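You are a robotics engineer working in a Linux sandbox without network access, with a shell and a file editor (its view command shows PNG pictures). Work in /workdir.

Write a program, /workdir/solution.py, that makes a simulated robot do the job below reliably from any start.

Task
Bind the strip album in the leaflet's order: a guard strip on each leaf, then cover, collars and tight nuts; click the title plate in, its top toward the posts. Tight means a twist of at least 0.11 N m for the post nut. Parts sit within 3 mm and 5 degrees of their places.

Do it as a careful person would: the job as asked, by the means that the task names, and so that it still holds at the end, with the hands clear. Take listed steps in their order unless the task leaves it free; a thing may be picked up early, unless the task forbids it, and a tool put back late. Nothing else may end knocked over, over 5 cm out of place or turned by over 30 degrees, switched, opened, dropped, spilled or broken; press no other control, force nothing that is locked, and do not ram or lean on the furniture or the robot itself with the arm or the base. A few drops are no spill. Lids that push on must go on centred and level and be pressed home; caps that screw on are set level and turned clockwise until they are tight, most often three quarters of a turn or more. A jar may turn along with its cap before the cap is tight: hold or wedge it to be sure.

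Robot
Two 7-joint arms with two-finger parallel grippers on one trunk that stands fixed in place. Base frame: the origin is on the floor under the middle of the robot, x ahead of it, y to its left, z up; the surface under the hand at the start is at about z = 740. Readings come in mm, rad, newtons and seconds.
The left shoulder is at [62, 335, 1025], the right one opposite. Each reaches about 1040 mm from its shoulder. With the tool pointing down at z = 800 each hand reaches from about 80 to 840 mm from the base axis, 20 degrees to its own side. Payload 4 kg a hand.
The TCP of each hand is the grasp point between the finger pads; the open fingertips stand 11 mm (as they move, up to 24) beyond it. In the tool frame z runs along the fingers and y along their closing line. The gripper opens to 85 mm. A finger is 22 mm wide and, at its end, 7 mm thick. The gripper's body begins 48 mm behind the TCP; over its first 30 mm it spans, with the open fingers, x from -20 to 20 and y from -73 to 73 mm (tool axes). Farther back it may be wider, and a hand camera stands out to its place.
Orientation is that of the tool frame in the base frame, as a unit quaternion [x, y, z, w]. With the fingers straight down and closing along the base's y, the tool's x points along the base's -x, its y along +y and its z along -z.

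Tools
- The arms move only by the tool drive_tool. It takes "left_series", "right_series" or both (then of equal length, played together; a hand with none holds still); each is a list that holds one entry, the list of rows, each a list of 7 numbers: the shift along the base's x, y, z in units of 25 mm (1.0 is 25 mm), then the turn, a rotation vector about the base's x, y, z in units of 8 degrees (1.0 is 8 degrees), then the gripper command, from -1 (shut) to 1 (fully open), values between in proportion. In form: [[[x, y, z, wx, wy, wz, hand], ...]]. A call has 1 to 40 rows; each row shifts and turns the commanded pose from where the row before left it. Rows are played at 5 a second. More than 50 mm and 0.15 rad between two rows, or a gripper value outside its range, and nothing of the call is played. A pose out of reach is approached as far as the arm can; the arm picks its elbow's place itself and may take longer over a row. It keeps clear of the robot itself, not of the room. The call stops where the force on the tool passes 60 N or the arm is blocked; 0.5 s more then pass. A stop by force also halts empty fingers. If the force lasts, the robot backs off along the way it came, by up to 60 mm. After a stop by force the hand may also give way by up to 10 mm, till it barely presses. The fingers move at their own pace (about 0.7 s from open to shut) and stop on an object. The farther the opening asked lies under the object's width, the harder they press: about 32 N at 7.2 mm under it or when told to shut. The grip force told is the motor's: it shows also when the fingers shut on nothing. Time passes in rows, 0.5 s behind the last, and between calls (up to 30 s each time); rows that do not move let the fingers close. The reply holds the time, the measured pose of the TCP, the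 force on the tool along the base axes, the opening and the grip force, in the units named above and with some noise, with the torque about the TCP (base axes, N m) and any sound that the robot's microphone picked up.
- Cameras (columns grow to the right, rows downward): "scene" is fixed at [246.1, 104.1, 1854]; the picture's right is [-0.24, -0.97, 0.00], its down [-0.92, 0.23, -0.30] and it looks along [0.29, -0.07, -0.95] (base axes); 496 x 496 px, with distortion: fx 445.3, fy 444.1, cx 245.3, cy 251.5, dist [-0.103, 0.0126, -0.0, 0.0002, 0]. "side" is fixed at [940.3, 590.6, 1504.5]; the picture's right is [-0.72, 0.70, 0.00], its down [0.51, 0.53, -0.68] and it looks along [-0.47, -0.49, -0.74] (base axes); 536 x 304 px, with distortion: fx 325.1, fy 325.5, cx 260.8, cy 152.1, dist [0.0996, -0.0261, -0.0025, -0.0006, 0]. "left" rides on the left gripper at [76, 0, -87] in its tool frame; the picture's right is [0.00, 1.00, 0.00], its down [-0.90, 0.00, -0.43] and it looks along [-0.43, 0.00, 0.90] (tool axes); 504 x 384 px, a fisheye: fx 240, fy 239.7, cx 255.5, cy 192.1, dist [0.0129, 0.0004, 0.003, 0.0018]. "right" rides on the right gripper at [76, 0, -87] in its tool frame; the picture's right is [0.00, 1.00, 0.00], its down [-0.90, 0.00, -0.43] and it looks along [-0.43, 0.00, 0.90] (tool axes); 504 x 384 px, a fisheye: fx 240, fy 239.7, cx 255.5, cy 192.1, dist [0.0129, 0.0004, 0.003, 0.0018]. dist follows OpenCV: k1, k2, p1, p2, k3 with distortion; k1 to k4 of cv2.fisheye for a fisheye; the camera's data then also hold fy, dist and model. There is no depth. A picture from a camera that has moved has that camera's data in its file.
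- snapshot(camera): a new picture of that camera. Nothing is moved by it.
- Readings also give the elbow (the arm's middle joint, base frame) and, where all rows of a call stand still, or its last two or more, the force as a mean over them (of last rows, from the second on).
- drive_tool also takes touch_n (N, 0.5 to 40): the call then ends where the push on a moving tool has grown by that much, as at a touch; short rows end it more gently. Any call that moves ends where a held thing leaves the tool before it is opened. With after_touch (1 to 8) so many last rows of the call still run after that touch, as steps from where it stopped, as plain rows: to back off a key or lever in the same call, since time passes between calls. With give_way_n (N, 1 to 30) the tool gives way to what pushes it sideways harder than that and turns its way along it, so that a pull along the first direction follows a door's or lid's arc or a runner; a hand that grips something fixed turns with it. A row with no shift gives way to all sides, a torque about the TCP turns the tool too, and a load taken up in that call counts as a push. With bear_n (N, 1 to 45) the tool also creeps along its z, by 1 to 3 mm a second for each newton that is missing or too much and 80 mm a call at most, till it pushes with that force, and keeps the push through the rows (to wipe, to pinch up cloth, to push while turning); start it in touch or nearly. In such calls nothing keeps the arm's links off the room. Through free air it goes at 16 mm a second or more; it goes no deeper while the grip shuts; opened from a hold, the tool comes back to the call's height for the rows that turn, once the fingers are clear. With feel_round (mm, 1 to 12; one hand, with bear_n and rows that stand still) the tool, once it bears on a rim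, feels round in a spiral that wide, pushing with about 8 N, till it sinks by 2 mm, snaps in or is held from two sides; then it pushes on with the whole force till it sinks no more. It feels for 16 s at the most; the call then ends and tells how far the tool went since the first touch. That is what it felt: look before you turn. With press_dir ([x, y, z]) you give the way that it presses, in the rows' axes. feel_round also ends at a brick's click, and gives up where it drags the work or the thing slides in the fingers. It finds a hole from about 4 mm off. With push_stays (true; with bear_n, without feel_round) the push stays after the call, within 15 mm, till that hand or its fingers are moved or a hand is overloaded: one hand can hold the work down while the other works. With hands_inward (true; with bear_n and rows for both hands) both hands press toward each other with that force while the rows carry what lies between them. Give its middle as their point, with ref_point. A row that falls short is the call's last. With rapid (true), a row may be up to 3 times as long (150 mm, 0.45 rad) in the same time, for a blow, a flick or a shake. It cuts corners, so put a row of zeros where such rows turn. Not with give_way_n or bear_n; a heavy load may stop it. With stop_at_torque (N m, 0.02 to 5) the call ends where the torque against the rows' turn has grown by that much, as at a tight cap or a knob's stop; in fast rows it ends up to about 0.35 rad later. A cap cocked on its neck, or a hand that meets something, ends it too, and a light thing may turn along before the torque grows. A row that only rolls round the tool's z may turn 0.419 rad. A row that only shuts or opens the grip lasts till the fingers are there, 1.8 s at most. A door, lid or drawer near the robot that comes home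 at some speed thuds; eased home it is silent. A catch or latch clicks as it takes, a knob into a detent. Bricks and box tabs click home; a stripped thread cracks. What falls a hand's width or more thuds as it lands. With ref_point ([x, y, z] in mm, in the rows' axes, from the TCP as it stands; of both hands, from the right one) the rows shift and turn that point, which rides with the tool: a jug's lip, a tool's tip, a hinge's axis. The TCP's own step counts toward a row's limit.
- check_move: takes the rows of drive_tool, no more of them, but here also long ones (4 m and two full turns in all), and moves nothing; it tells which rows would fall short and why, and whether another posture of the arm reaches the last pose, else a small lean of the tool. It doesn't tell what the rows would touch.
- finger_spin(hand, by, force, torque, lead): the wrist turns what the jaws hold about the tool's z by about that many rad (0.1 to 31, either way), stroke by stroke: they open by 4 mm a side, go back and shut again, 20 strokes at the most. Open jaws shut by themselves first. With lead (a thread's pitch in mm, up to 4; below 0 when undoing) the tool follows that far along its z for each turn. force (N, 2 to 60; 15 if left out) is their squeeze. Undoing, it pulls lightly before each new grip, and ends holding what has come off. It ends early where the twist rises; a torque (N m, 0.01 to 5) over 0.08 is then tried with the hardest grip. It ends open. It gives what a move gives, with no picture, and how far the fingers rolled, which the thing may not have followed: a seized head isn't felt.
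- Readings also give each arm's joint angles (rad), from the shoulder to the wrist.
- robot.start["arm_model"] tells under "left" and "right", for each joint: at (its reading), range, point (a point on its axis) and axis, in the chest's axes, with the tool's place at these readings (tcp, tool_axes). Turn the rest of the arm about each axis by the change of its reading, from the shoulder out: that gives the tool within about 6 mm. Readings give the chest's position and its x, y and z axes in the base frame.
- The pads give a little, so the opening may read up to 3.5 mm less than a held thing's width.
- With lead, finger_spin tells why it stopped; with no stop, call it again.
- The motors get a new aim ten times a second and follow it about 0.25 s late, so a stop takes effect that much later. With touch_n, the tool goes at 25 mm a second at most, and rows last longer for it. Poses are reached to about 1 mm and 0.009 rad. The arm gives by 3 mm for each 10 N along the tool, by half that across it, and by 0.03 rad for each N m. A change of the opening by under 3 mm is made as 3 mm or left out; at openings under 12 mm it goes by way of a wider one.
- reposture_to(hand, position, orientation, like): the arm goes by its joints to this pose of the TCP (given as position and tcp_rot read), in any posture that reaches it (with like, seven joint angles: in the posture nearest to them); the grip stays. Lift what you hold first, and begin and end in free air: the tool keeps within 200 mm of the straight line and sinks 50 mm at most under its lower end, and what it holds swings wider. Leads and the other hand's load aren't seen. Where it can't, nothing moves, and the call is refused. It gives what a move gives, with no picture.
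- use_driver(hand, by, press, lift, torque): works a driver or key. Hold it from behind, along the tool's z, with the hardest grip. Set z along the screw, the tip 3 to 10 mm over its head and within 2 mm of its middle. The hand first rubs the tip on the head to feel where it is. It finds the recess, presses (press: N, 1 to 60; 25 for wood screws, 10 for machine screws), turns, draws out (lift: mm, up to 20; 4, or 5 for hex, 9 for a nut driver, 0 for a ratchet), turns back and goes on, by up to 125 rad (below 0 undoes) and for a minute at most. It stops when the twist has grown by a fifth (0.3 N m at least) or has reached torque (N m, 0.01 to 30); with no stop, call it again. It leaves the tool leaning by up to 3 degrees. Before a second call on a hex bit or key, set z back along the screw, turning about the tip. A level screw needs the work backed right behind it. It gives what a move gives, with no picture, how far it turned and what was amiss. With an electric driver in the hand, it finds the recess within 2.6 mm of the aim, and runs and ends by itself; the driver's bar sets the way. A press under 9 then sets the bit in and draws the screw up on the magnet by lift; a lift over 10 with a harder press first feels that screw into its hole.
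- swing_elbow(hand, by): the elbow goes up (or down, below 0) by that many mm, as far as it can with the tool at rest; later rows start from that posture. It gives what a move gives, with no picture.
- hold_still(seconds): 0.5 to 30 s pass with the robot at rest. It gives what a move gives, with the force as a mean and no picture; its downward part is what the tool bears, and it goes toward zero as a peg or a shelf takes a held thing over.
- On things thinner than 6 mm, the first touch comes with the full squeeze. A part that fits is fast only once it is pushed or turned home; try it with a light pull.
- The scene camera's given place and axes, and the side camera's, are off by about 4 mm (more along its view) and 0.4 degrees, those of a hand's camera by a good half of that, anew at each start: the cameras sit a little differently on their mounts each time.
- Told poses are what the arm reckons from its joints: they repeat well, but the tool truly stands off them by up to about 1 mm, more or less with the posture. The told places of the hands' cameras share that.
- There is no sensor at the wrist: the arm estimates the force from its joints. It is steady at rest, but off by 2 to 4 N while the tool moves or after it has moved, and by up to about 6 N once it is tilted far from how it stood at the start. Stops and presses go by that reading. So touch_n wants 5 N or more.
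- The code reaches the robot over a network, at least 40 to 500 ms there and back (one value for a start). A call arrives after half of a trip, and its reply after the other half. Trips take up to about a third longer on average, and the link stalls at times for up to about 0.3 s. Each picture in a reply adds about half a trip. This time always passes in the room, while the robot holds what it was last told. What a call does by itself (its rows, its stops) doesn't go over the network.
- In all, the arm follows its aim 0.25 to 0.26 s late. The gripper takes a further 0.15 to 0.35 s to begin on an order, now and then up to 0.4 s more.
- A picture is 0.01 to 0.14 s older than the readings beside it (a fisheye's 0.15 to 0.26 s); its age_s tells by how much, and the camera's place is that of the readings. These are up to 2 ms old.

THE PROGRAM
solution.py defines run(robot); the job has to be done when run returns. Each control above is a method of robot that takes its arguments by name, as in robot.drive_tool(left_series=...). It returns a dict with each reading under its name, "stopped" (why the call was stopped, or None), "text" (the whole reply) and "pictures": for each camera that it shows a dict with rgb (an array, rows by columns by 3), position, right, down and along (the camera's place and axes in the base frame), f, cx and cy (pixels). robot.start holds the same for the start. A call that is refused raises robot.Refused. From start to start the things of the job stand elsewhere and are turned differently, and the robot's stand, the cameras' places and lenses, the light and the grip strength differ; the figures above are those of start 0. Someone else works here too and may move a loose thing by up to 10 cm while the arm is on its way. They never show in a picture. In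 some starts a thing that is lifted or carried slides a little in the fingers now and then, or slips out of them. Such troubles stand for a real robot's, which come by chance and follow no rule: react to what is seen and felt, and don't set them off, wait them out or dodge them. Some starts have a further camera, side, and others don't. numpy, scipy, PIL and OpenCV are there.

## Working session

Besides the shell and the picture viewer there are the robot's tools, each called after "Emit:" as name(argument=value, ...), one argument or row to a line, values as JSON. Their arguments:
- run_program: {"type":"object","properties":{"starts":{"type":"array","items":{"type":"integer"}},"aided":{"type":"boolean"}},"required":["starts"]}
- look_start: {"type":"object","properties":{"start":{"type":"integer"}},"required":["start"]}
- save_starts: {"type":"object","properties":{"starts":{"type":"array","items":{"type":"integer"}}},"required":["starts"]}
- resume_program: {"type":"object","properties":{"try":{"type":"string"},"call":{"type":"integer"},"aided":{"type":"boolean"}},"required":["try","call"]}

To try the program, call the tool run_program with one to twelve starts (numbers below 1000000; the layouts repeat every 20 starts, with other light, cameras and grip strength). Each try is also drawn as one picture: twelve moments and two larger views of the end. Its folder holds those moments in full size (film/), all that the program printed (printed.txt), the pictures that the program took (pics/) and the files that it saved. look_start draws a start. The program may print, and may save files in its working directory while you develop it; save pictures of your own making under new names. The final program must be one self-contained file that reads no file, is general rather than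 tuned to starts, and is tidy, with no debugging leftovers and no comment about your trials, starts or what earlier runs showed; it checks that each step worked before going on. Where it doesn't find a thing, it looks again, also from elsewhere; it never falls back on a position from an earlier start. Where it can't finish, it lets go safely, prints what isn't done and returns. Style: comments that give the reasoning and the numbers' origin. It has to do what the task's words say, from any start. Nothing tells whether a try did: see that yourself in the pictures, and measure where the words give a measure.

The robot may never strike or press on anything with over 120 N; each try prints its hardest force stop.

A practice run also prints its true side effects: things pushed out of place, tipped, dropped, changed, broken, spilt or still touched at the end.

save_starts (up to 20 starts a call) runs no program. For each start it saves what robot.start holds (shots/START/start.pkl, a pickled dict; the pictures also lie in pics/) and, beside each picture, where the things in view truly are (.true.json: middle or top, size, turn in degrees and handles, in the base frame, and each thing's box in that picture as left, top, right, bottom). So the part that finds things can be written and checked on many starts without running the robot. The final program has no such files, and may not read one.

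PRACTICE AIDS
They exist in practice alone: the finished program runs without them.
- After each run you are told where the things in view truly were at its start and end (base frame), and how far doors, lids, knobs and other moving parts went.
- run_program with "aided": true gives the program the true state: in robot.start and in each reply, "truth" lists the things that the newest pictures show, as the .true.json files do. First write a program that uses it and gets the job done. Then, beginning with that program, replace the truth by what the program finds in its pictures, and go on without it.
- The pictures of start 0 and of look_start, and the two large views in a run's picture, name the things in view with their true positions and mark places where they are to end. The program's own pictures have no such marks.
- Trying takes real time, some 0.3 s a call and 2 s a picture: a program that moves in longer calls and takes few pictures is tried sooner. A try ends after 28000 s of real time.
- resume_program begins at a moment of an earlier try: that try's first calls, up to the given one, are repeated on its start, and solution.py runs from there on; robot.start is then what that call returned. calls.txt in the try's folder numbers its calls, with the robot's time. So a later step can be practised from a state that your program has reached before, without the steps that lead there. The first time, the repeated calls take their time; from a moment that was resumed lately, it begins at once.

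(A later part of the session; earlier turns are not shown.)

```bash
cd /workdir && cat src/g_bench.py
```

```text
# ---------------------------------------------------------------- the table and the loose parts

# The fingers open by this much more than a part's width; the parts on a rack lie 30 mm apart.
OPEN = 10.0
# A grip: the hand's pose, the width between the pads, and the opening before they close.
Grip = namedtuple("Grip", "hand width gap")


def room_around(hand, gap, boxes):
    """The room between a hand and some boxes, up to 15 mm. The fingers, their links, the camera,
    the gripper's body and the wrist are taken as balls: x, y, z and radius."""
    tip, y = reach(gap), gap / 2
    finger = [(x, y + 3.5, 4 - tip, 4) for x in (-7.5, 0, 7.5)] + [(x, y + 5, 18 - tip, 6) for x in (-6, 6)]
    finger = np.array(finger + [(0, y + 8, 32 - tip, 12), (0, y + 24, 52 - tip, 18), (0, 53, 66, 22)])
    balls = np.vstack([finger, finger * (1, -1, 1, 1), [(-80, 0, 95, 28), (0, 0, 100, 42), (0, 0, 160, 48), (0, 0, 230, 55)]])
    centres = apply(hand, balls[:, :3])
    return min([15.0] + [(outside(centres, *box) - balls[:, 3]).min() for box in boxes])


class Bench:
    """Knows where the loose parts lie and what stands in the way, and moves the arms among them."""

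    def __init__(self, robot, wanted):
        self.robot, self.wanted = robot, Counter(wanted)
        self.arms = [Arm(robot, "right"), Arm(robot, "left")]
        self.leaflet = self.album = None
        self.lying, self.rails, self.bars, self.slots = [], [], [], []
        self.surveys, self.attempts = 0, []

    # -------- getting about

    def in_front(self, where):
        """A pose drawn back to 35 mm before the leaflet's foot, where a hand can turn with a leaf in it."""
        if self.leaflet is None:
            return where
        depth = max(0.0, apply(inv(self.leaflet), where[:3, 3])[0] + 35)
        return pose(*-depth * self.leaflet[:3, 0]) @ where

    def _cross(self, arm, target):
        """Up, across and down."""
        start, end = (at_height(t, max(arm.safe_height(), t[2, 3])) for t in (arm.aim, target))
        near = apart(start, end) < 8 and abs(wrap(yaw_of(start) - yaw_of(end))) < 8
        way = [] if near else [start, self.in_front(start), self.in_front(end), end]
        arm.go(*way, target, step=30 if arm.load else 45)

    def park(self, arm):
        """Beside the trunk, out of the other arm's way and of the fixed camera's view."""
        place = pose(300, 520 * arm.side, 950, 180)
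        if apart(arm.pose, place) > 10:
            self._cross(arm, place)
            arm.untwist_shoulder()

    def travel(self, arm, target, gap=None):
        for other in self.arms:
            if other is not arm:
                self.park(other)
        if gap is not None and gap != arm.order:
            if arm.aim[2, 3] < CLEAR - 5:
                arm.go(at_height(arm.aim, CLEAR))
            arm.order = gap
        self._cross(arm, target)
        if gap is not None and abs(arm.gap - gap) > 3:
            arm.jaws(gap)

    def nearest_arm(self, where):
        """The arm that is at work already, if it reaches there."""
        above = levelled(where, CLEAR)
        return min(self.arms, key=lambda arm: apart(arm.pose, where) + 100 * max(0.0, -arm.margin(above)))

    def view_of(self, where, height=CLEAR):
        """A look from above a pose, along it, with the fingers out of the picture's middle."""
        arm, above = self.nearest_arm(where), levelled(where, height)
        turns = [t for t in (above, above @ FLIP) if arm.strain(t) < 150]
        self.travel(arm, min(turns, key=lambda t: abs(arm.winding(t) - arm.wrist)), gap=85)
        return arm.look()

    # -------- searching

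    def known(self, kind):
        return [where for other, where in self.lying if other is kind]

    def forget(self, kind, where, within=20):
        self.lying = [(k, w) for k, w in self.lying if k is not kind or apart(w, where) > within]

    def leaflet_shade(self):
        """The leaflet and what it hides from the cameras. Its drawings show the very parts sought."""
        return self.leaflet @ pose(145), (300, 430)

    def survey(self):
        """Sweeps the table with both hands' cameras and notes where the parts still wanted lie.
        Gives the less likely places as well. Each survey looks from elsewhere than the one before."""
        x, z, yaw, stops = ((500, 1000, -90, (40, 220, 400)), (470, 980, 90, (100, 280, 460)),
                            (600, 980, -90, (0, 170, 340)))[self.surveys % 3]
        self.surveys, views = self.surveys + 1, []
        for arm in self.arms:
            for y in stops:
                self.travel(arm, pose(x, y * arm.side, z, yaw * arm.side), gap=85)
                views.append(arm.look())
            self.park(arm)
        views.append(View(self.robot.snapshot(camera="scene")["pictures"]["scene"]))
        if self.leaflet is None:
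            self.leaflet = find_leaflet(views)
            note("leaflet", fmt(self.leaflet))  # DEV
        # The large kinds come first, so that their prints are not taken for strips or collars.
        taken = [self.leaflet_shade()] + (self.album.boxes() if self.album else [])
        middle, half = pose(570, 0, TABLE), (330, 510)
        leaves = [kind for kind in LEAVES if self.wanted[kind]]
        self.lying, doubtful = leaves and find_leaves(leaves, views, middle @ pose(z=RAIL), half, taken), []
        for kind in (BOARD, COVER, STRIP, PLATE, COLLAR, NUT):
            if self.wanted[kind]:
                finds = find(kind, views, middle @ pose(z=kind.base), half, self.wanted[kind] + 2,
                             taken + [(where, other.size) for other, where in self.lying])
                for rank, (merit, where) in enumerate(finds):
                    (self.lying if merit > 0.5 and rank < self.wanted[kind] else doubtful).append((kind, where))
                note("survey", kind.name, [(round(float(m), 2), fmt(w)) for m, w in finds])  # DEV
        # What is hard to reach is left till last, when there are emptied slots to set it down on.
        self.lying.sort(key=lambda part: all(arm.margin(levelled(part[1], TABLE + 30)) < 5 for arm in self.arms))
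        return doubtful

    def note_racks(self):
        """The racks follow from the parts laid out on them: two rails under each, and a low
        cross bar under the outer side of a leaf that has no neighbour 86 mm further on."""
        self.slots = [where for kind, where in self.lying if kind.long]
        for kind, where in self.lying:
            for side in (1, -1) if kind.base else ():
                rail = where @ pose(side * (18 if kind in (COVER, PLATE) else 32))
                self.rails.append((levelled(rail, TABLE), (10, kind.width + 40, RAIL)))
                if kind in LEAVES and all(apart(where @ pose(0, side * 86), other) > 20 for _, other in self.lying):
                    self.bars.append(apply(where, (0, side * 27, 0)))

    def look_around(self, kind, spot):
        """Places within 140 mm of a spot where a part may lie: on the table, on a rack or on the album."""
        arm, views = self.nearest_arm(spot), []
        above = pose(*spot[:2, 3], 940, arm.easy_yaw(spot))
        for offset in ((10, -70), (90, 0), (10, 70)):
            self.travel(arm, self.in_front(above @ pose(*offset)), gap=85)
            views.append(arm.look())
        taken = [(where, np.minimum(other.size, 30)) for other, where in self.lying if other is not kind]
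        taken.append(self.leaflet_shade())
        areas = [(pose(*spot[:2, 3], TABLE + kind.base), (140, 140))]
        if self.album:
            taken += [] if kind.long else self.album.fittings()
            areas.append((self.album.pose @ pose(z=self.album.height()), (140, 140) if kind.long else (80, 35)))
        kinds = [other for other in LEAVES if other is kind or self.wanted[other]]
        leaves = [leaf for area in areas if kind in LEAVES for leaf in find_leaves(kinds, views, *area, taken)]
        finds = sorted((f for area in areas for f in find(kind, views, *area, 2, taken)), key=lambda f: -f[0])
        note("around", kind.name, [(round(float(m), 2), fmt(w)) for m, w in finds])  # DEV
        return [where for other, where in leaves if other is kind] or [where for merit, where in finds[:3] if merit > 0.4]

    def guesses(self, kind):
        """Where a part may lie: where it was last seen, then near there, then anywhere on the table."""
        for last_seen in self.known(kind)[:1]:
            yield last_seen
            yield from self.look_around(kind, last_seen)
        self.survey()
        yield from self.known(kind)
        doubtful = self.survey()
        yield from self.known(kind) + [where for other, where in doubtful if other is kind]

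    def levels(self, where):
        """The heights on which a part may rest at a place."""
        beside = outside(where[:3, 3], self.album.pose, BOARD.size[:2]) if self.album else np.inf
        return ([TABLE, TABLE + RAIL] if beside > 0 else []) + ([TABLE + self.album.height(), TABLE + SHOULDER] if beside < 20 else [])

    # -------- picking up and setting down

    def obstacles(self):
        """Boxes of all that is known to stand on the table. The leaflet's has 10 mm to spare."""
        boxes = [(where, kind.size) for kind, where in self.lying] + self.rails
        boxes.append((self.leaflet @ SHEET @ pose(0, 150, -15), (440, 310, 20)))
        return boxes + (self.album.boxes() if self.album else [])

    def hover(self, hand, gap, least):
        """The nearest pose, at least so far back from a grip, at which the hand is free."""
        boxes = [(box, size) for box, size in self.obstacles() if apart(box, hand) < 200]
        for back in itertools.count(least, 5):
            above = hand @ pose(z=back)
            if above[2, 3] >= CLEAR or room_around(above, gap, boxes) > 2:
                return above

    def fingertips(self, kind, where):
        """Where the middle between the fingertips goes in a part's frame, the width they hold, and their opening.
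        They cannot catch a leaf's 2 mm hinge unless they reach below it, so off its rack a leaf is taken by
        its body, with one fingertip on the hinge. A rack's cross bar juts 3 mm out from under its leaf; the
        hand goes to that side, and its inner finger pushes the leaf out over the bar."""
        if abs(where[2, 3] - TABLE - RAIL) < 2 and tilt_of(where) < 1 and not self.attempts:
            bars = [apply(inv(where), bar) for bar in self.bars if kind in LEAVES]
            aside = sum(5.5 * np.sign(y) for x, y, _ in bars if abs(x) < 40 and 15 < abs(y) < 39)
            return (0, aside, kind.bite), kind.width, kind.width + OPEN + 2 * abs(aside)
        if kind in LEAVES:
            return (0, (BODY - kind.width) / 2, 0), BODY, BODY + OPEN
        return (0, 0, max(kind.bite, -2.5)), kind.width, kind.width + OPEN

    def grips(self, kind, where, lean):
        """Grips across a part with a lean to any side, each with the bite that the table costs it.
        The fingers cope with a part that is rolled by 8 degrees against them; the hand takes up the rest."""
        roll = np.degrees(np.arcsin(where[2, 1]))
        skew = np.clip(roll, -8, 8)
        flat = levelled(where) @ twist([0, 0, 0, roll - skew, 0, 0]) @ pose(z=-abs(np.radians(skew)) * kind.width / 2)
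        tips, width, gap = self.fingertips(kind, where)
        ways = np.radians(np.arange(0, 360, 45)) if lean else [0]
        for yaw, way in itertools.product(range(0, 360, 15 if kind.round else 180), ways):
            hand = flat @ pose(*tips, yaw) @ twist([0, 0, 0, lean * np.cos(way), lean * np.sin(way), 0])
            # A leaning hand goes lower, to give its higher finger the full bite, till the open fingers meet the table.
            low_corner = hand[2, 3] - np.abs(hand[2, :2]) @ (11, gap / 2 + 7) + reach(width) - reach(gap)
            lift = max(-abs(flat[:3, 2] @ hand[:3, 1]) * width / 2, TABLE - 0.3 - low_corner)
            yield Grip(pose(z=lift) @ hand @ pose(z=reach(width)), width, gap), max(0.0, lift + min(0.0, tips[2]))

    def plan_grip(self, kind, where, takers, goal):
        """The best arm and grip. It should leave 5 mm of room, spare the wrist here
        and at the goal, and differ from grips that failed. The hand leans, or takes a long part off
        its middle, only for reach or for room."""
        def oddness(shift, lean):
            return (12 + lean if lean else 0) + (7 + abs(shift) / 5 if shift else 0)

        lowest = where[2, 3] - np.abs(where[2, :2]) @ kind.size[:2] / 2 * (tilt_of(where) > 1)
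        boxes = [(box, size) for box, size in self.obstacles() if apart(box, where) < 400
                 and (box[2, 3] + size[2] > lowest + 3) and (size != kind.size or apart(box, where) > 20)]
        shifts = (0, 20, -20, 40, -40, 58, -58) if kind.long else (0, 10, -10, 20, -20) if kind is PLATE else [0]
        options = []
        for shift, lean in sorted(itertools.product(shifts, (0, 3, 6, 9, 12, 16)), key=lambda way: oddness(*way)):
            if options and min(option[0] for option in options) < oddness(shift, lean):
                break
            for grip, lost_bite in self.grips(kind, where @ pose(shift), lean):
                hand = grip.hand
                arms = [arm for arm in self.arms if arm.margin(hand) > 1 and arm.strain(hand) < 155]
                if not arms:
                    continue
                repeats = sum(apart(old, hand) < 10 and abs(old[:3, 1] @ hand[:3, 1]) > 0.9 for old in self.attempts)
                room = room_around(hand, grip.gap, boxes)
                cost = oddness(shift, lean) + max(17 - 3 * room, 3 - room / 5) + 5 * lost_bite + 9 * repeats
                for arm in arms:
                    strain = max(arm.strain(hand), 0 if kind.round else arm.strain(goal @ inv(where) @ hand))
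                    ease = (strain / 60) ** 2 - 0.005 * arm.side * where[1, 3] + (0 if arm in takers else 12)
                    there = apart(arm.pose, hand) < 45 and arm.pose[:3, 1] @ hand[:3, 1] > 0.99
                    options.append((cost + ease - there, arm, grip))
        if not options:
            raise OutOfReach
        note("  plan", *[(o[1].name, fmt(o[2].hand), six(inv(where) @ o[2].hand), round(float(o[0]), 1), o[2].gap) for o in [min(options, key=lambda o: o[0])]][0])  # DEV
        return min(options, key=lambda option: option[0])[1:]

    def title_lead(self, arm, plate):
        """How surely the title's top is toward the plate's y. It reads best from low down, with the
        camera above it: that gives a lead of 0.2 to 0.3. Further views bring other reflections."""
        near_album = apart(plate, self.album.pose) < 220
        tips = TABLE + (POST_TOP + 8 if near_album else RAIL + PLATE.height + 4)
        above = min((plate, plate @ FLIP), key=lambda t: abs(arm.winding(t) - arm.wrist))
        lead = 0.0
        for offset in ((50, 0), (25, 0), (40, 20), (40, -20)):
            arm.go(levelled(above @ pose(*offset), tips + reach(arm.gap)))
            view = arm.look()
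            lead += uprightness(view, match(view, PLATE, [plate], [2, 1, 0.3, 0, 0, 1]).pose)
            note("  title", round(float(lead), 2))  # DEV
            if abs(lead) > 0.17:
                break
        return lead

    def is_another(self, view, kind, where):
        """Whether a fit is on a part's like: on a leaf of another colour that is known to lie there, or
        on what sits on a post with a collar. A nut there may be screwed on, and would lift the album."""
        placed = [(other, self.album.pose @ seat) for other, seat in self.album.parts] if self.album else []
        if kind.round:
            on_post = on_level(view, kind, where, TABLE + (61 if kind is NUT else 51))
            return any(other is COLLAR and apart(place, on_post) < 8 for other, place in placed)
        if kind not in LEAVES:
            return False
        rivals = [other for other, place in self.lying + placed[-2:] if other in LEAVES and apart(place, where) < 25]
        hue = tint(view, where)[1]
        return min([kind] + rivals, key=lambda leaf: abs(wrap(hue - HUES[leaf]))) is not kind

    def approach(self, kind, guess, takers, goal):
        """Brings a hand above a part, looking from aside and then from close above. The two looks agree
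        only on the right level and if the part lies still. Gives the plan for the grip and the part's
        pose, or None if the part is not there."""
        def look_from(place, near):
            self.travel(arm, place, gap)
            view = arm.look()
            found = measure(view, kind, near, self.levels(near))
            if kind.long and (found.support < FOUND or self.is_another(view, kind, found.pose)):
                found = measure_leaning(view, kind, near, self.levels(near))
            self.forget(kind, near)
            if found.support < FOUND or self.is_another(view, kind, found.pose):
                return view, None
            self.forget(kind, found.pose)
            self.lying.insert(0, (kind, found.pose))
            return view, found.pose

        for _ in range(3):
            arm, (hand, _, gap) = self.plan_grip(kind, guess, takers, goal)
            aside, first = look_from(self.in_front(at_height(hand @ pose(35), max(CLEAR, hand[2, 3] + 50))), guess)
            if first is None:
                return None
            arm, (hand, _, gap) = self.plan_grip(kind, first, takers, goal)
            above, guess = look_from(self.hover(hand, gap, 40 - min(0, kind.bite)), first)
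            if guess is None:
                return None
            if not kind.long:
                first, guess = min(((on_level(aside, kind, first, z), on_level(above, kind, guess, z))
                                    for z in self.levels(guess)), key=lambda pair: apart(*pair))
            note("  agree", fmt(guess), round(apart(first, guess), 1))  # DEV
            if apart(first, guess) < 2 and (kind is STRIP or kind.round or first[:3, 0] @ guess[:3, 0] > 0.99):
                if kind is PLATE and self.title_lead(arm, guess) < 0:
                    guess = guess @ FLIP
                return (*self.plan_grip(kind, guess, takers, goal), guess)
        return None

    def pick(self, kind, takers, goal):
        """Finds a part, grips it and gives the arm. After two grips that failed, the part is drawn clear instead."""
        for guess in self.guesses(kind):
            with suppress(OutOfReach):
                plan = self.approach(kind, guess, takers, goal)
                if plan:
                    break
            self.forget(kind, guess)
        else:
            raise Trouble(f"no {kind.name} is to be seen within reach")
        arm, (hand, width, gap), where = plan
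        if len(self.attempts) % 3 == 2:
            self.drag_clear(arm, hand, kind, where)
            raise Trouble(f"the {kind.name} had to be drawn clear first")
        self.attempts.append(hand)
        self.travel(arm, self.hover(hand, gap, kind.height - kind.bite + 12), gap)
        # Fingers that land on something still hold the part if they cover two thirds of its side.
        if arm.feel(hand) > 1.5:
            if apply(inv(where) @ arm.pose, -reach(arm.gap) * UP)[2] > kind.height / 3:
                raise Trouble(f"something is in the way of the {kind.name}")
            arm.ease()
        self.forget(kind, where)
        arm.grip(kind, where, width)
        self.attempts = []
        return arm

    def drag_clear(self, arm, hand, kind, where):
        """Draws a part that cannot be gripped toward free room, the shut fingertips bearing on its face with 8 N.
        They feel for it anew in each third of the way, as it may slide off what it leans on."""
        self.forget(kind, where)
        flat = levelled(where, min(self.levels(where)))
        ways = [pose(*length * (flat @ pose(yaw=yaw))[:3, 0]) for length in (14, 21, 28) for yaw in range(0, 360, 30)]
        paths = np.array([[way @ flat, way @ way @ flat, way @ way @ way @ flat] for way in ways])
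        lack = (self.crowding(kind, paths.reshape(-1, 4, 4)) ** 4).mean(1).reshape(-1, 3) ** 0.5
        repeats = np.array([sum(apart(old, end) < 22 for old in self.attempts[2::3]) for end in paths[:, 2]])
        ends = paths[:, 2, :2, 3]
        best = np.argmin(lack @ (1, 1, 2) + 0.3 * repeats + 0.02 * np.hypot(*(ends - np.clip(ends, *self.stretch())).T))
        note("  drag", six(inv(flat) @ paths[best, 2]), lack[best].round(2))  # DEV
        self.attempts.append(paths[best, 2])
        self.lying.insert(0, (kind, paths[best, 1]))
        press = pose(*apply(where, kind.height * UP) - hand[:3, 3]) @ hand @ pose(z=reach(0))
        self.travel(arm, press @ pose(z=12), gap=0)
        for _ in range(3):
            arm.feel(at_height(arm.aim, TABLE + reach(0) - 5), force=6, step=2)
            arm.push(pose(z=-7) @ arm.aim, pose(z=-7) @ ways[best] @ arm.aim)
            arm.push(pose(z=2) @ arm.pose)

    def fetch(self, kind, takers, goal):
        """Gets a part squarely into the hand of one of the takers. What can only be had askew, or by
        the other arm, is first set down at a better place."""
        def suits(spot):
            return apart(spot, arm.pose @ arm.held) > 30 and any(taker.margin(levelled(spot, CLEAR)) > 45 for taker in takers)

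        for _ in range(3):
            arm = self.pick(kind, takers, goal)
            leeway = 25 if kind.long and arm.margin(levelled(goal @ inv(arm.held), CLEAR)) > 0 else 7
            if arm in takers and tilt_of(arm.held) < 2 and abs(arm.held[0, 3]) < leeway:
                return arm
            self.set_down(arm, suits)
        raise Trouble(f"the {kind.name} cannot be gripped squarely")

    def stretch(self):
        """The corners of the area in which the racks stand; beyond it may be the table's edge."""
        stands = np.array([box[:2, 3] for box, _ in self.rails])
        return stands.min(0), stands.max(0)

    def crowding(self, kind, spots):
        """For a part at each of some spots, and for each point of it: what share is lacking of the room
        that the fingers need around it, and beside tall things their links too."""
        face = plane(pose(), (kind.length / 2, kind.width / 2), min(kind.width / 2, 14.4)).reshape(-1, 3)
        points = face @ spots[:, :3, :3].transpose(0, 2, 1) + spots[:, None, :3, 3]
        points[..., 2] = TABLE + RAIL - 1
        lack = np.zeros(points.shape[:2])
        for box, size in self.obstacles():
            rise = box[2, 3] + size[2] - spots[:, 2, 3:]
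            room = np.where(rise > 30, 65, 24 if kind.long else 30)
            lack = np.maximum(lack, (rise > 3) * (room - outside(points, box, size)) / room)
        return lack

    def free_spot(self, arm, suits):
        """The hand's pose for the nearest suitable place with room for its load: a rack's emptied slot for
        what belongs on one, else the table."""
        kind, now = arm.load, arm.pose @ arm.held
        places = itertools.product(*(np.arange(low, high, 8) for low, high in zip(*self.stretch())))
        spots = np.array([pose(x, y, TABLE, yaw_of(now)) for x, y in places] + (self.slots if kind.long else []))
        cost = (np.hypot(*(spots - now)[:, :2, 3].T) + 900 * self.crowding(kind, spots).max(1)
                + 30 * np.abs(spots[:, 2, 3] - TABLE - kind.base))
        for spot in spots[np.argsort(cost)]:
            for hand in sorted((spot @ inv(arm.held), spot @ FLIP @ inv(arm.held)), key=lambda t: -t[:3, 1] @ arm.pose[:3, 1]):
                if arm.margin(hand) > 5 and arm.strain(hand) < 155 and suits(spot):
                    return hand
        raise Trouble(f"there is no place for the {kind.name}")

    def set_down(self, arm, suits=lambda spot: True):
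        hand = self.free_spot(arm, suits)
        note("set down", arm.load.name, fmt(hand))  # DEV
        self.travel(arm, at_height(hand, arm.safe_height()))
        self.lower(arm, hand)

    def lower(self, arm, hand):
        arm.feel(hand, force=6, step=3)
        self.release(arm)

    def release(self, arm):
        """Lets go, and notes the place for the next search."""
        kind, arm.load = arm.load, None
        self.lying.insert(0, (kind, arm.pose @ arm.held))
        arm.jaws(arm.width + OPEN)

    def recover(self):
        """Empties the hands after a failed step. What is still held is set down, and then the answer is
        yes; what is not will be sought below where the hand last had it."""
        for arm in self.arms:
            kind = arm.load
            if kind and -5 < arm.gap - arm.width < 4:
                self.set_down(arm)
                return True
            if kind:
                self.release(arm)
                lost = self.lying[0][1]
                self.lying[0] = kind, levelled(lost, min(self.levels(lost), key=lambda z: abs(z - TABLE - kind.base)))
        return False
```

```bash
cd /workdir && cat src/h_job.py src/z_dev.py; cat build.sh x.sh xd.py xr.py
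```

```text
# ---------------------------------------------------------------- the job

def steps():
    """The leaflet's steps, each a kind of part with the seats that it may take on the board.
    A strip lies on the 2 mm hinge of its leaf and fills it up to the leaf's 6 mm."""
    for layer, leaf in enumerate(LEAVES):
        yield leaf, [pose(0, 0, 8 + 6 * layer)]
        yield STRIP, [pose(0, 20, 10 + 6 * layer)]
    yield COVER, [pose(0, 0, 44)]
    yield PLATE, [pose(0, -9, 47)]
    for kind, z in ((COLLAR, 51), (COLLAR, 51), (NUT, 58.7), (NUT, 58.7)):
        yield kind, [pose(*post, z) for post in POSTS]


# A stroke of the wrist stays 37 degrees short of its stops. The posts have a pitch of 0.8 mm, and
# a nut runs 4.8 mm down its thread before it bears on the collar: RUN is that in strokes.
STROKE = 276.0
LEAD = 0.8 * STROKE / 360
RUN = 4.8 / LEAD


def persist(times, action, *arguments):
    """Repeats an action till it works; the last trouble is passed on."""
    for _ in range(times - 1):
        try:
            return action(*arguments)
        except Trouble as trouble:
            print(f"Once more: {trouble}.")
            note("TROUBLE", trouble)  # DEV
    return action(*arguments)


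class Job:
    """Puts the album together, step by step. seat is where the part of the present step was last put;
    if that is a nut, strokes tells how far it has been turned since."""

    def __init__(self, robot):
        self.todo, self.album, self.seat, self.strokes = list(steps()), None, None, 0
        self.bench = Bench(robot, [BOARD] + [kind for kind, _ in self.todo])

    def run(self):
        self.prepare()
        while self.todo:
            kind, seats = self.todo[0]
            taken = [seat for other, seat in self.album.parts if other is kind and kind.round]
            persist(12, self.add, kind, [seat for seat in seats if all(apart(seat, t) > 1 for t in taken)])
            self.todo.pop(0)
            if kind is PLATE:
                # The racks are empty now, so no collar or nut is hidden under a leaf any more.
                persist(3, self.bench.survey)

    # -------- the board

    def prepare(self):
        bench = self.bench
        persist(4, self.find_board)
        bench.note_racks()
        for arm in sorted(bench.arms, key=lambda arm: apart(arm.pose, self.album.pose)):
            persist(4, self.calibrate, arm)
        for _ in range(3):
            if self.workable(self.album.pose, 4):
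                break
            self.draw_board_near()

    def find_board(self):
        """From afar the board and the cover look alike; close up, the posts and the recess tell them apart."""
        bench = self.bench
        doubtful = [where for kind, where in bench.survey() if kind is COVER]
        for slab in sorted(bench.known(BOARD) + bench.known(COVER), key=lambda where: abs(where[1, 3])) + doubtful:
            view = bench.view_of(slab, TABLE + 125)
            board, cover = (measure(view, kind, at_height(slab, TABLE + kind.base)) for kind in (BOARD, COVER))
            if board.support > max(FOUND, cover.support):
                bench.lying = [(COVER if k is BOARD else k, where) for k, where in bench.lying if where is not slab]
                self.album = bench.album = Album(levelled(board.pose, TABLE))
                bench.wanted[BOARD] = 0
                return
        raise Trouble("the back board is not to be seen")

    def calibrate(self, arm):
        """A camera sits up to 6 mm off its told place, and a hole allows 1.3. Views of the board from
        all sides give both the camera's mount and the board's pose: first by the outline alone, which
        cannot be mistaken from far off, then with the posts."""
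        album, views = self.album, []
        for above in sorted((album.pose @ pose(0, 0, 125, yaw) for yaw in range(0, 360, 90)), key=arm.winding):
            if arm.strain(above) < 150:
                self.bench.travel(arm, above, gap=85)
                views.append(arm.look())
        guess = levelled(measure(views[-1], BOARD, album.pose).pose, TABLE)
        rough = fit(views, board_outline, guess, [5, 5, 0.3, 0, 0, 5], (16, 12, 8, 5), [4, 4, 3, 0, 0, 0.3])
        for view in views:
            view.pose = view.pose @ rough.fix
        fine = max((fit(views, board_edges, where, [5, 5, 0.3, 0, 0, 5], (6, 5, 4, 3, 2, 1.5), [2, 2, 3, 0.3, 0.3, 0.3])
                    for where in (rough.pose, rough.pose @ FLIP)), key=lambda found: found.support)
        note("calibrate", arm.name, fmt(fine.pose), round(fine.support, 2), six(rough.fix @ fine.fix))  # DEV
        if fine.support < 0.5:
            album.pose = levelled((self.bench.look_around(BOARD, album.pose) + [album.pose])[0], TABLE)
            raise Trouble(f"the {arm.name} camera does not show the board clearly")
        arm.mount, album.pose = arm.mount @ rough.fix @ fine.fix, levelled(fine.pose, TABLE)
        note("mount", arm.name, arm.mount.tolist())  # DEV

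    def workable(self, board, spare):
        """Whether both arms reach over the board's middle, and at least one over each post."""
        def margins(x, y):
            return [arm.margin(levelled(board @ pose(x, y), CLEAR)) for arm in self.bench.arms]

        return min(margins(0, 0) + margins(0, 20) + [max(margins(*post)) for post in POSTS]) > spare

    def draw_board_near(self):
        """Shifts the board by as little as it takes to have it within reach. Meanwhile it is a loose part."""
        bench = self.bench
        bench.album = None
        bench.lying.insert(0, (BOARD, self.album.pose))
        try:
            arm = bench.pick(BOARD, bench.arms, self.album.pose)
            bench.set_down(arm, lambda spot: self.workable(spot, 7))
        except Trouble as trouble:
            print(f"Shifting the board: {trouble}.")
            bench.recover()
        self.album.pose = levelled((bench.known(BOARD) + [self.album.pose])[0], TABLE)
        bench.forget(BOARD, self.album.pose)
        bench.album = self.album
        self.find_album()

    def find_album(self):
        """Looks for the album with an empty hand, where it was and then around there."""
        def guesses():
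            yield last_seen
            for layer in self.bench.look_around(kind, last_seen):
                layer = min((layer, layer @ FLIP), key=lambda t: abs(wrap(yaw_of(t) - yaw_of(last_seen))))
                yield levelled(layer @ inv(seat), TABLE)

        (kind, seat), last_seen = self.album.top(), self.album.pose
        for self.album.pose in guesses():
            if self.album.track(self.bench.view_of(self.album.pose, TABLE + 125)):
                return
        self.album.pose = last_seen
        raise Trouble("the album is not to be seen")

    # -------- one step

    def add(self, kind, seats):
        bench = self.bench
        note("==", kind.name, 0)  # DEV
        # A part that left the fingers early may be in place all the same. A plate is always laid anew.
        if bench.recover() or self.seat is None or kind is PLATE or not self.in_place(kind):
            self.seat = None
            self.put_on(self.bring(kind, seats))
            if not self.in_place(kind):
                raise Trouble(f"the {kind.name} is not in its place")
        if kind is PLATE:
            self.click()
        bench.forget(kind, self.album.pose @ self.seat)
        if kind is NUT:
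            self.tighten()
        bench.wanted[kind] -= 1
        self.album.parts.append((kind, self.seat))
        self.seat, bench.attempts = None, []

    def hand_at(self, arm, seat, height):
        """The hand's pose that has its load over a seat, at a height above the table."""
        return at_height(self.album.pose @ seat, TABLE + height) @ inv(arm.held)

    def bring(self, kind, seats):
        """Fetches a part, chooses its seat, and measures it and the album in one picture. Gives the arm."""
        def margin(arm, seat):
            return arm.margin(levelled(album.pose @ seat, CLEAR))

        bench, album = self.bench, self.album
        takers = [arm for arm in bench.arms if any(margin(arm, seat) > 0 for seat in seats)]
        arm = bench.fetch(kind, takers, album.pose @ seats[0])
        seat = max(seats, key=lambda seat: margin(arm, seat))
        if kind.round:
            # Closing along the spine keeps the fingers off the title plate.
            seat = min((seat @ pose(yaw=yaw) for yaw in (90, -90)), key=lambda s: arm.strain(album.pose @ s))
        # The load waits beside its seat, so that the camera sees the posts past it.
        above = self.hand_at(arm, seat, POST_TOP + 12)
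        if kind.long:
            sides = [pose(*(y - seat[1, 3]) * album.pose[:3, 1]) @ above for y in (-85, 105)]
            bench.travel(arm, min(sides, key=lambda t: np.linalg.norm(t[:3, 3] - arm.shoulder)))
        else:
            bench.travel(arm, above @ pose(30))
        if not album.track(arm.look_at_load(), by_posts=kind is not PLATE):
            bench.set_down(arm)
            self.find_album()
            raise Trouble("the album was not where it had been")
        self.seat, self.strokes = seat, 0
        return arm

    def put_on(self, arm):
        kind, seat = arm.load, self.seat
        if kind is NUT:
            seat = seat @ pose(yaw=STROKE / 2 - arm.winding(self.album.pose @ seat))
        hand_at = partial(self.hand_at, arm, seat)
        entry = self.album.height() if kind is PLATE else POST_TOP
        arm.go(hand_at(POST_TOP + 12), hand_at(entry + 5), step=20)
        view = arm.look_at_load()
        if kind is PLATE:
            self.album.track(view, by_posts=False)
        arm.go(hand_at(entry + 2.5))
        if kind is PLATE:
            self.lay_in(arm, hand_at(seat[2, 3]))
        elif kind is NUT:
            self.start_nut(arm)
        else:
            self.enter(arm, hand_at)
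            self.slide_down(arm, hand_at(seat[2, 3]))
        self.bench.release(arm)

    def enter(self, arm, hand_at):
        """Lowers a part over the posts' tips, where a hole has 1.3 mm of play. A part caught at one end
        swings between the pads before the wrist feels anything, so the entry is checked by eye."""
        arm.push(hand_at(60), step=2)
        for radius in (1.2, 1.8, None):
            arm.look_at_load()
            part = arm.pose @ arm.held
            note("  entered", round(part[2, 3] + 50 * abs(part[2, 0]) - TABLE, 1))  # DEV
            if part[2, 3] + 50 * abs(part[2, 0]) < TABLE + 63:
                return
            if radius is None or tilt_of(part) > 3:
                raise Trouble(f"the {arm.load.name} caught on a post")
            arm.push(hand_at(POST_TOP + 1))
            arm.wriggle(POST_TOP + 1 - 60, radius)

    def slide_down(self, arm, home):
        """Works a part past the shoulder below the posts' threads, where the play is 0.7 mm. The
        fingertips stay 1.5 mm above the stack; a part that they reach under slides down the rest."""
        end = max(home[2, 3], TABLE + self.album.height() + 1.5 + reach(arm.gap))
        for radius in (0.8, 1.1, 1.4, 1.7, 2.0):
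            arm.wriggle(5, radius)
            if arm.feel(at_height(arm.aim, end), step=3) < 2.2:
                return
            arm.ease()
        raise Trouble(f"the {arm.load.name} sticks on the posts")

    def lay_in(self, arm, home):
        """The plate sinks into its recess till the catches stop it, and the hand then stays up to 2.4 mm
        above home; on the rim it stays 3.9 mm or more."""
        for radius in (0.8, 1.3, 1.8, None):
            if arm.feel(pose(z=-9) @ home, force=6, step=1) < 9 + 3.2:
                return
            if radius:
                arm.wriggle(5, radius)
                arm.ease()
        raise Trouble("the title plate stays on the rim of its recess")

    def start_nut(self, arm):
        """Sets a nut on its post and gives it one stroke about its own axis, under a push of 4 N."""
        arm.feel(pose(z=-14) @ arm.aim, force=6, step=1)
        arm.wriggle(3, 0.7)
        nut = arm.aim @ arm.held
        arm.push(*(nut @ pose(yaw=-yaw) @ inv(arm.held) for yaw in np.linspace(0, STROKE, 13)[1:]))
        arm.push(pose(z=2.4) @ arm.aim)
        self.strokes = 1

    def in_place(self, kind):
        """Whether one of three looks shows a part on its seat, or a nut not yet run down on its post."""
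        allowed = 10 if kind is NUT and self.strokes < RUN else 3
        views = (self.bench.view_of(self.album.pose @ self.seat @ pose(0, y)) for y in (0, -50, 50))
        return any(self.lies_flat(view, kind) if kind.long else self.rise(view, kind) < allowed for view in views)

    def lies_flat(self, view, kind):
        """Leaves that follow each other are 100 degrees of hue apart, so the hue tells the new one from the one below."""
        if kind in LEAVES and abs(wrap(tint(view, self.album.pose @ self.seat)[1] - HUES[kind])) > 50:
            return False
        return self.album.track(view, (kind, self.seat))

    def rise(self, view, kind):
        """How far a small part stands above its seat. That shows as parallax against the album, since its
        post or its recess keeps it from moving sideways."""
        view.blockers = [(self.album.pose @ self.seat, np.add(kind.size, (0, 0, 5)))]
        if not self.album.track(view, by_posts=kind is not PLATE):
            self.find_album()
            return np.inf
        view.blockers, home = [], self.album.pose @ self.seat
        found = match(view, kind, (home @ pose(z=z) for z in (0, 3, 6)), [0.3, 0.3, 4, 0, 0, 0 if kind.round else 1])
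        note("  rise", kind.name, six(inv(home) @ found.pose), round(found.support, 2))  # DEV
        return found.pose[2, 3] - home[2, 3] if found.support > 0.5 and apart(found.pose, home) < 2.5 else np.inf

    def click(self):
        """Presses the plate with shut fingertips. Its catches take at 22 N; the arm yields 1 mm for each 1.2 N.
        A plate that bears nearly twice that force at its full depth is in, even if the click went unheard."""
        plate = self.album.pose @ self.seat
        top = plate @ pose(z=PLATE.height + reach(0))
        arm = self.bench.nearest_arm(top)
        if self.bench.title_lead(arm, plate) < -0.17:
            raise Trouble("the title is upside down")
        top, arm.heard = max((top, top @ FLIP), key=lambda t: t[:3, 1] @ arm.pose[:3, 1]), ""
        for force in (30, 40):
            self.bench.travel(arm, pose(z=7) @ top, gap=0)
            proud = arm.feel(pose(z=-force) @ top, force=force, step=1.3) - force
            note("  click", arm.heard)  # DEV
            if "snap" in arm.heard or "click" in arm.heard:
                return
        if abs(proud) > 1.5:
            raise Trouble("the title plate did not click")

    def tighten(self):
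        """Turns a nut in strokes of the wrist till it has had its whole run and the hardest grip slips on
        it all through a quarter stroke. That grip passes on 0.13 to 0.2 N m, more than the 0.11 that
        count as tight. The first strokes are light and let the nut centre itself in the hand."""
        def hand():
            return home @ pose(z=max(0.0, RUN - self.strokes) * LEAD)

        nut = self.album.pose @ self.seat
        arm = self.bench.nearest_arm(nut)
        home = pose(*apply(nut, (1.5 + reach(NUT.width)) * UP), arm.easy_yaw(nut) + STROKE / 2)
        self.bench.travel(arm, hand() @ pose(z=15), gap=30)
        if arm.feel(hand()) > 3:
            raise Trouble("the fingers do not pass the nut")
        while self.strokes < RUN - 2:
            self.light_stroke(arm, hand())
        for _ in range(12):
            if self.hard_stroke(arm, hand()) > 2.6 and self.strokes > RUN + 0.25:
                if not self.in_place(NUT):
                    raise Trouble("the nut is not down on its collar")
                return
        raise Trouble("the nut does not get tight")

    def light_stroke(self, arm, hand):
        arm.go(hand)
        arm.jaws(NUT.width - 3.5)
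        arm.push(hand @ pose(z=-3), hand @ pose(0, 0, -3, -STROKE), hand @ pose(0, 0, -LEAD, -STROKE))
        arm.jaws(30)
        self.strokes += 1

    def hard_stroke(self, arm, hand):
        """Turns a nut with the hardest grip while bearing on it with 10 N, which keeps the album from
        turning along. Pads that slip round the nut slip down it too: the hand then sinks 3 to 4 mm in
        a quarter of the stroke, against 0.15 with the thread. Tells how far it sank in the last quarter."""
        arm.go(hand)
        arm.jaws(0)
        if abs(arm.gap - NUT.width) > 4:
            arm.jaws(30)
            raise Trouble("the fingers did not close on the nut")
        arm.push(hand @ pose(z=-7))
        for quarter in range(1, 5):
            level = arm.pose[2, 3]
            arm.push(hand @ pose(0, 0, -7, -STROKE * quarter / 4))
            self.strokes, sunk = self.strokes + 0.25, level - arm.pose[2, 3]
            note("  quarter", quarter - 1, round(sunk, 1), six(inv(arm.aim) @ arm.pose), R.last[arm.name + "_force"], R.last[arm.name + "_ft_torque"][2], R.last[arm.name + "_gripper_force"], arm.heard[-30:], self.strokes)  # DEV
            if sunk > 1.5:
                break
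        arm.ease()
        arm.jaws(30)
        return sunk

    def leave(self):
        """Sets down what is still held, if need be right below the hand, and takes the hands away."""
        def clear(arm):
            if arm.load:
                self.bench.lower(arm, at_height(arm.aim, TABLE + reach(arm.gap)))
            self.bench.park(arm)

        for action in (self.bench.recover, *(partial(clear, arm) for arm in self.bench.arms)):
            try:
                persist(3, action)
            except Trouble as trouble:
                print(f"While clearing away: {trouble}.")


def run(robot):
    job = Job(robot)
    try:
        job.run()
        print("The album is bound, the title plate is clicked in and both nuts are tight.")
    except (Trouble, robot.Refused) as trouble:
        print(f"Stopped: {trouble}. Not done: {', '.join(kind.name for kind, _ in job.todo)}.")
    job.leave()


import pickle as _pk, glob as _gl, os as _os
from PIL import Image as _Im
REPLAY=None; LAST=1e9
def _load(run):
    d=_gl.glob(f'/workdir/runs/{run}*')[0]; f=open(d+'/log.pkl','rb'); L=[]
    while True:
        try: L.append(_pk.load(f))
        except Exception: break
    return L
def _full(rep):
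    rep=dict(rep); rep['pictures']={c:dict(p,rgb=cv2.imdecode(p['png'],1)) for c,p in rep['pictures'].items()}; return rep
class _Rec:
    def __init__(s, r):
        s._r=r; s.old=_load(REPLAY[0])[:REPLAY[1]+1] if REPLAY else []
        s.start=_full(s.old[0][2]) if s.old else r.start
        s.Refused=r.Refused; s.n=0; s.clock=0; s.f=open('log.pkl','wb'); s._put('start',{},s.start)
    def _put(s,name,kw,rep):
        d={k:v for k,v in rep.items() if k!='pictures'}
        d['pictures']={c:dict({k:v for k,v in p.items() if k!='rgb'},png=cv2.imencode('.png',np.asarray(p['rgb'],np.uint8))[1]) for c,p in (rep.get('pictures') or {}).items()}
        _pk.dump((name,kw,d),s.f); s.f.flush()
    def __getattr__(s,name):
        def g(**kw):
            if s.n+1<len(s.old):
                assert s.old[s.n+1][0]==name,(s.n+1,name,s.old[s.n+1][0]); rep=_full(s.old[s.n+1][2])
            elif s.n>=LAST: raise _End
            else: rep=getattr(s._r,name)(**kw)
            if s.n+2==len(s.old): hook()
            s.n+=1; s._put(name,kw,rep); s.last=rep; s.clock=rep.get('clock',s.clock); return rep
        return g
def note(*a):
    with open('dev.txt','a') as f: print(R.n,'%.0fs'%R.clock,*a,file=f)
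def fmt(T): return '[%.1f %.1f %.1f y%.1f t%.1f]'%(*T[:3,3],yaw_of(T),tilt_of(T))
def six(T): return '['+' '.join('%.1f'%x for x in untwist(T))+']'
def extra(t): return ' | '.join(l for l in t.split('\n') if not l.startswith(('left','right','chest','clock')))

class _End(Exception): pass
def hook(): pass
def after(job): pass
def experiment(job): job.run(); print('DONE'); note('DONE'); after(job)
def run(robot):
    global R,job
    R=_Rec(robot); job=Job(R)
    try: experiment(job)
    except _End: return
    except (Trouble, robot.Refused) as trouble:
        print(f"Stopped: {trouble}. Not done: {', '.join(kind.name for kind, _ in job.todo)}."); note('STOPPED',trouble)
    job.leave()
#!/bin/bash
cd /workdir
if [ "$1" = final ]; then cat src/[a-y]_*.py | grep -v '# DEV$' > solution.py; else cat src/[a-y]_*.py src/z_dev.py > solution.py; fi
python -c "import ast;ast.parse(open('solution.py').read())" && wc -l solution.py
#!/bin/bash
# build with an experiment appended
cd /workdir; ./build.sh; cat >> solution.py

import random as _rd
DROP={'due':False,'step':None,'left':0}
_grip=Arm.grip
def grip(self,kind,where,width):
    _grip(self,kind,where,width)
    if kind is BOARD: return
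    if DROP['step']!=len(job.todo):
        DROP['step']=len(job.todo); DROP['left']=int(_rd.random()<(0.45 if kind in LEAVES else 0.4 if kind is STRIP else 1))
    DROP['due']=DROP['left']>0; DROP['skip']=_rd.random()<0.25
Arm.grip=grip
def _drive(s,**kw):
    call=_Rec.__getattr__(s,'drive_tool')
    if s.clock>1750: note('OUT OF TIME'); raise _End
    (key,(rows,)),=[(k,v) for k,v in kw.items() if k.endswith('series')]
    arm=[a for a in job.bench.arms if key.startswith(a.name)][0]
    if not (DROP['due'] and arm.load): return call(**kw)
    if DROP['skip']: DROP['skip']=False; return call(**kw)
    DROP['due']=False; DROP['left']-=1
    n=len(rows); g=rows[0][6]; k=_rd.randint(1,min(n,26)); rows=rows+[[0.0]*6+[g]]*6
    rep=dict(call(**{key:[rows[:k]+[r[:6]+[min(1,g+0.45)] for r in rows[k:k+4]]+[[0.0]*6+[min(1,g+0.45)]]+[[0.0]*6+[g]]*3]}))
    note('DROP',arm.load.name,k,n); rep['stopped']='lost'; return rep
_Rec.drive_tool=_drive
Job.tighten=lambda s:None
def experiment(job):
    _rd.seed(sum(R.start['right_position'])+R.start['pictures']['scene']['f']); b=job.bench
    job.prepare(); low=0
    while job.todo:
        kind,seats=job.todo[0]
        if kind is not NUT: seats=[pose(z=-low)@s for s in seats]
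        taken=[seat for other,seat in job.album.parts if other is kind and kind.round]
        for i in range(9):
            try: job.add(kind,[s for s in seats if all(apart(s,t)>1 for t in taken)]); note('OK',kind.name,i) if i else 0; break
            except Trouble as t:
                note('TROUBLE',t)
                if 'to be seen' in str(t) or i==8:
                    note('FAILED',kind.name); b.recover(); job.seat=None; b.wanted[kind]-=1; b.attempts=[]
                    if kind is COVER or 'album' in str(t): return
                    if kind in LEAVES: low+=6; job.todo.pop(0); b.wanted[STRIP]-=1
                    break
        job.todo.pop(0)
        if kind is PLATE: b.survey()
    note('DONE')
def experiment(job):
    b=job.bench; K={k.name:k for k in (*LEAVES,STRIP,COVER,BOARD,PLATE,COLLAR,NUT)}
    def key(f):
        run,call=f[len('/workdir/st_'):-4].rsplit('_',1); r=_load(run)[int(call)][2]
        return abs(r['clock']-R.start['clock'])+sum(np.abs(np.subtract(r[h+'_position'],R.start[h+'_position'])).sum() for h in ('left','right'))
    f=min(_gl.glob('/workdir/st_*.pkl'),key=key); d=_pk.load(open(f,'rb')); note(f)
    b.lying=[(K[n],w) for n,w in d['lying']]; b.rails,b.leaflet,b.slots,b.bars=d['rails'],d['leaflet'],d['slots'],d['bars']
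    job.album=b.album=Album(d['album']); b.album.parts=[(K[n],s) for n,s in d['parts']]; b.wanted=Counter({K[n]:c for n,c in d['wanted'].items()}); b.surveys=1
    for a in b.arms: a.mount=d['mounts'][a.name]; note('mount',a.name,a.mount.tolist())
    job.todo=job.todo[-d['todo']:][:1]; job.prepare=lambda:None
    job.run(); note('DONE'); raise _End
LAST=130
_init=_Rec.__init__
def _i(s,r):
    _init(s,r); s.start=dict(s.start,pictures=_full(_load('023_start6')[0][2])['pictures'])
_Rec.__init__=_i
```

```bash
cd /workdir && cat dev.py | head -80; cat w.sh; cat cr.py; ls runs | tail -30; ./w.sh 031_start45 160 190
```

```text
import sys; sys.path.insert(0,'/workdir')
from lib0 import *
import glob as _g
for _f in sorted(_g.glob('/workdir/src/[a-y]_*.py')): exec(compile(open(_f).read(),_f,'exec'))
def qpose(p,q):
    t=np.eye(4); t[:3,:3]=Rotation.from_quat(q).as_matrix(); t[:3,3]=p; return t
def mount_of(s,h):
    d=load(s); return inv(qpose(d[h+'_position'],d[h+'_tcp_rot']))@View(d['pictures'][h]).told
def draw(v,items,k=2,mask=True):
    im=v.rgb.astype(np.uint8).copy()
    if mask: im[cv2.morphologyEx(v.clear,cv2.MORPH_GRADIENT,np.ones((2,2)))>0]=(255,0,255)
    im=up(im,k).copy()
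    for model,T in items:
        e=model(apply(inv(T),v.pose[:3,3])); P=apply(T,e[:,:3]); ok=v.sees(P)
        for u in v.project(P[ok]): cv2.circle(im,tuple(((u*k+(k-1)/2)*16).astype(int).tolist()),12,(0,255,255),-1,cv2.LINE_AA,4)
    return im
def fmt(T): return '[%.2f %.2f %.2f yaw %.2f tilt %.2f]'%(*T[:3,3],yaw_of(T),tilt_of(T))
def log(run):
    f=open(_g.glob(f'/workdir/runs/{run}*/**/log.pkl',recursive=True)[0],'rb'); out=[]
    while True:
        try: out.append(pickle.load(f))
        except EOFError: return out
def lpic(L,i,c=None):
    P=L[i][2]['pictures']; p=dict(P[c] if c else list(P.values())[0]); p['rgb']=cv2.imdecode(p['png'],1); return p
np.set_printoptions(suppress=True,linewidth=200)
def lview(L,i,mount):
    c,=L[i][2]['pictures']; j=i
    while c+'_position' not in L[j][2]: j-=1
    r=L[j][2]; return View(lpic(L,i)).ride(qpose(r[c+'_position'],r[c+'_tcp_rot'])@DOWN,mount,r[c+'_finger_gap'])
def crop(v,P,h=40,k=5,im=None):
    u=v.project(np.array(P,float)).round().astype(int); a=np.pad(v.rgb.astype(np.uint8),((h,h),(h,h),(0,0)))
    return up(a[u[1]:u[1]+2*h,u[0]:u[0]+2*h],k)
def dcrop(v,items,P,h=40,k=5):
    u=v.project(np.array(P,float)).round().astype(int).clip(0,[503,383])*k; a=np.pad(draw(v,items,k),((h*k,h*k),(h*k,h*k),(0,0)))
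    return a[u[1]:u[1]+2*h*k,u[0]:u[0]+2*h*k]
def log(run):
    f=open(f'/workdir/runs/{run}/log.pkl','rb'); out=[]
    while True:
        try: out.append(pickle.load(f))
        except Exception: return out
def snaps(L): return [i for i,(n,k,r) in enumerate(L) if n=='snapshot']
def mount0(L,h):
    r=L[0][2]; return inv(qpose(r[h+'_position'],r[h+'_tcp_rot'])@DOWN)@View(lpic(L,0,h)).pose

QUIET=[False]
def note(*a):
    if not QUIET[0]: print(*a)
def six(T): return '['+' '.join('%.1f'%x for x in untwist(T))+']'
import re
def mounts(run):
    return {l.split()[3]:np.array(eval(l.split(None,4)[4])) for l in open(f'/workdir/runs/{run}/dev.txt') if l.split()[2]=='mount'}
def lines(run): 
    out=[];kind=''
    for l in open(f'/workdir/runs/{run}/dev.txt'):
        w=l.split()
        if w[2]=='==': kind=' '.join(w[3:-1])
        out.append((int(w[0]),kind,w[2],l))
    return out
def nums(s): return [float(x) for x in re.findall(r'-?\d+\.?\d*',s)]
def rview(L,i,M):
    c,=L[i][2]['pictures']; return lview(L,i,M[c]) if c in M else View(lpic(L,i))
KINDS={k.name:k for k in (*LEAVES,STRIP,COVER,BOARD,PLATE,COLLAR,NUT)}
#!/bin/bash
# w.sh run a b [pattern to leave out]
awk -v a=$2 -v b=$3 '$1>=a && $1<=b' /workdir/runs/$1/dev.txt | grep -v "${4:-track\|wriggle\| == \|untwisted}" | awk '{$2=""; print}' | cut -c1-${5:-120}
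import sys
from dev import *
ims=[]
for a in sys.argv[2:]:
    run,idx=a.split(':'); L=log(run); S=snaps(L)
    for i in idx.split(','):
        i=min(s for s in S if s>=int(i))
        im=lpic(L,i)['rgb']; im=cv2.resize(im,(504,384)) if im.shape[:2]!=(384,504) else im
        im=im[20:290,90:420].copy(); cv2.putText(im,run[9:]+':%d'%i,(4,14),0,0.5,(0,0,255),1); ims.append(im)
n=int(sys.argv[1])
while len(ims)%n: ims.append(ims[0]*0)
save(np.vstack([np.hstack(ims[i:i+n]) for i in range(0,len(ims),n)]),'s')
023_start116
023_start122
023_start123
023_start129
023_start133
023_start14
023_start17
023_start172
023_start18
023_start4
023_start6
024_start6
025_start6
026_start172
027_start14
028_start172
029_start14
030_start172
031_start40
031_start42
031_start43
031_start45
031_start48
031_start49
031_start51
031_start52
031_start53
031_start55
031_start56
031_start59
160  measure guard strip [459.9 27.0 759.0 y-91.6 t1.7] 0.95 150
162  measure guard strip [459.6 27.4 756.7 y-91.8 t0.4] 0.95 150
162  plan right [378.0 -144.0 761.5 y-85.5 t0.0] [0.0 -0.0 11.5 0.0 0.0 -0.0] 0.4 66.0
165  measure red leaf [374.1 -144.5 750.4 y-86.1 t0.1] 0.99 289
165  plan right [374.1 -144.5 761.7 y-86.1 t0.0] [0.0 0.0 11.5 0.0 0.0 -0.0] -0.3 66.0
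167  measure red leaf [373.6 -144.7 750.7 y-86.2 t0.5] 1.0 285
167  agree [373.7 -144.7 750.2 y-86.2 t0.0] 0.5
167  plan right [373.7 -144.7 761.7 y-86.2 t0.0] [0.0 0.0 11.5 0.0 0.0 -0.0] -0.2 66.0
169  feel right [0.5 0.0 0.2 0.2 -0.0 -0.1] False
170  grip right red leaf 55.9 [-0.4 0.0 -11.9 0.0 0.0 0.0]
172  load [-0.2 0.1 0.9 -0.6 -0.1 -0.1] 0.96 55.9
172  measure guard strip [460.4 26.7 756.1 y-92.2 t0.0] 0.94 132
173  DROP red leaf 7 7
173  TROUBLE the red leaf is not in the fingers
177  measure red leaf [440.4 29.1 757.8 y-92.5 t3.3] 0.73 286
177  OK red leaf 1
177  plan left [580.0 400.0 768.0 y-98.7 t0.0] [0.0 0.0 18.0 0.0 0.0 180.0] -0.2 25.0
180  measure guard strip [581.7 397.5 748.7 y80.7 t0.3] 1.0 150
180  plan left [581.7 397.6 767.8 y-99.4 t0.0] [0.0 0.0 18.0 0.0 0.0 180.0] -0.8 25.0
182  measure guard strip [581.6 397.4 748.8 y80.6 t0.6] 0.99 150
182  agree [581.7 397.7 749.8 y80.5 t0.0] 0.1
182  plan left [581.7 397.7 767.8 y-99.5 t0.0] [0.0 0.0 18.0 -0.0 -0.0 -180.0] -0.8 25.0
184  feel left [-0.3 -0.0 -0.0 -0.0 0.2 0.1] False
185  grip left guard strip 14.8 [0.3 -0.0 -18.3 -0.0 -0.0 -180.0]
187  load [0.6 -0.1 0.4 -0.1 -0.2 0.2] 0.97 14.8
187  measure red leaf [437.6 29.2 760.2 y-92.0 t0.0] 0.59 241
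187  set down guard strip [378.0 -143.8 767.9 y94.3 t0.2]
189  feel left [1.0 -0.2 -0.1 -0.0 0.1 -0.0] False
```

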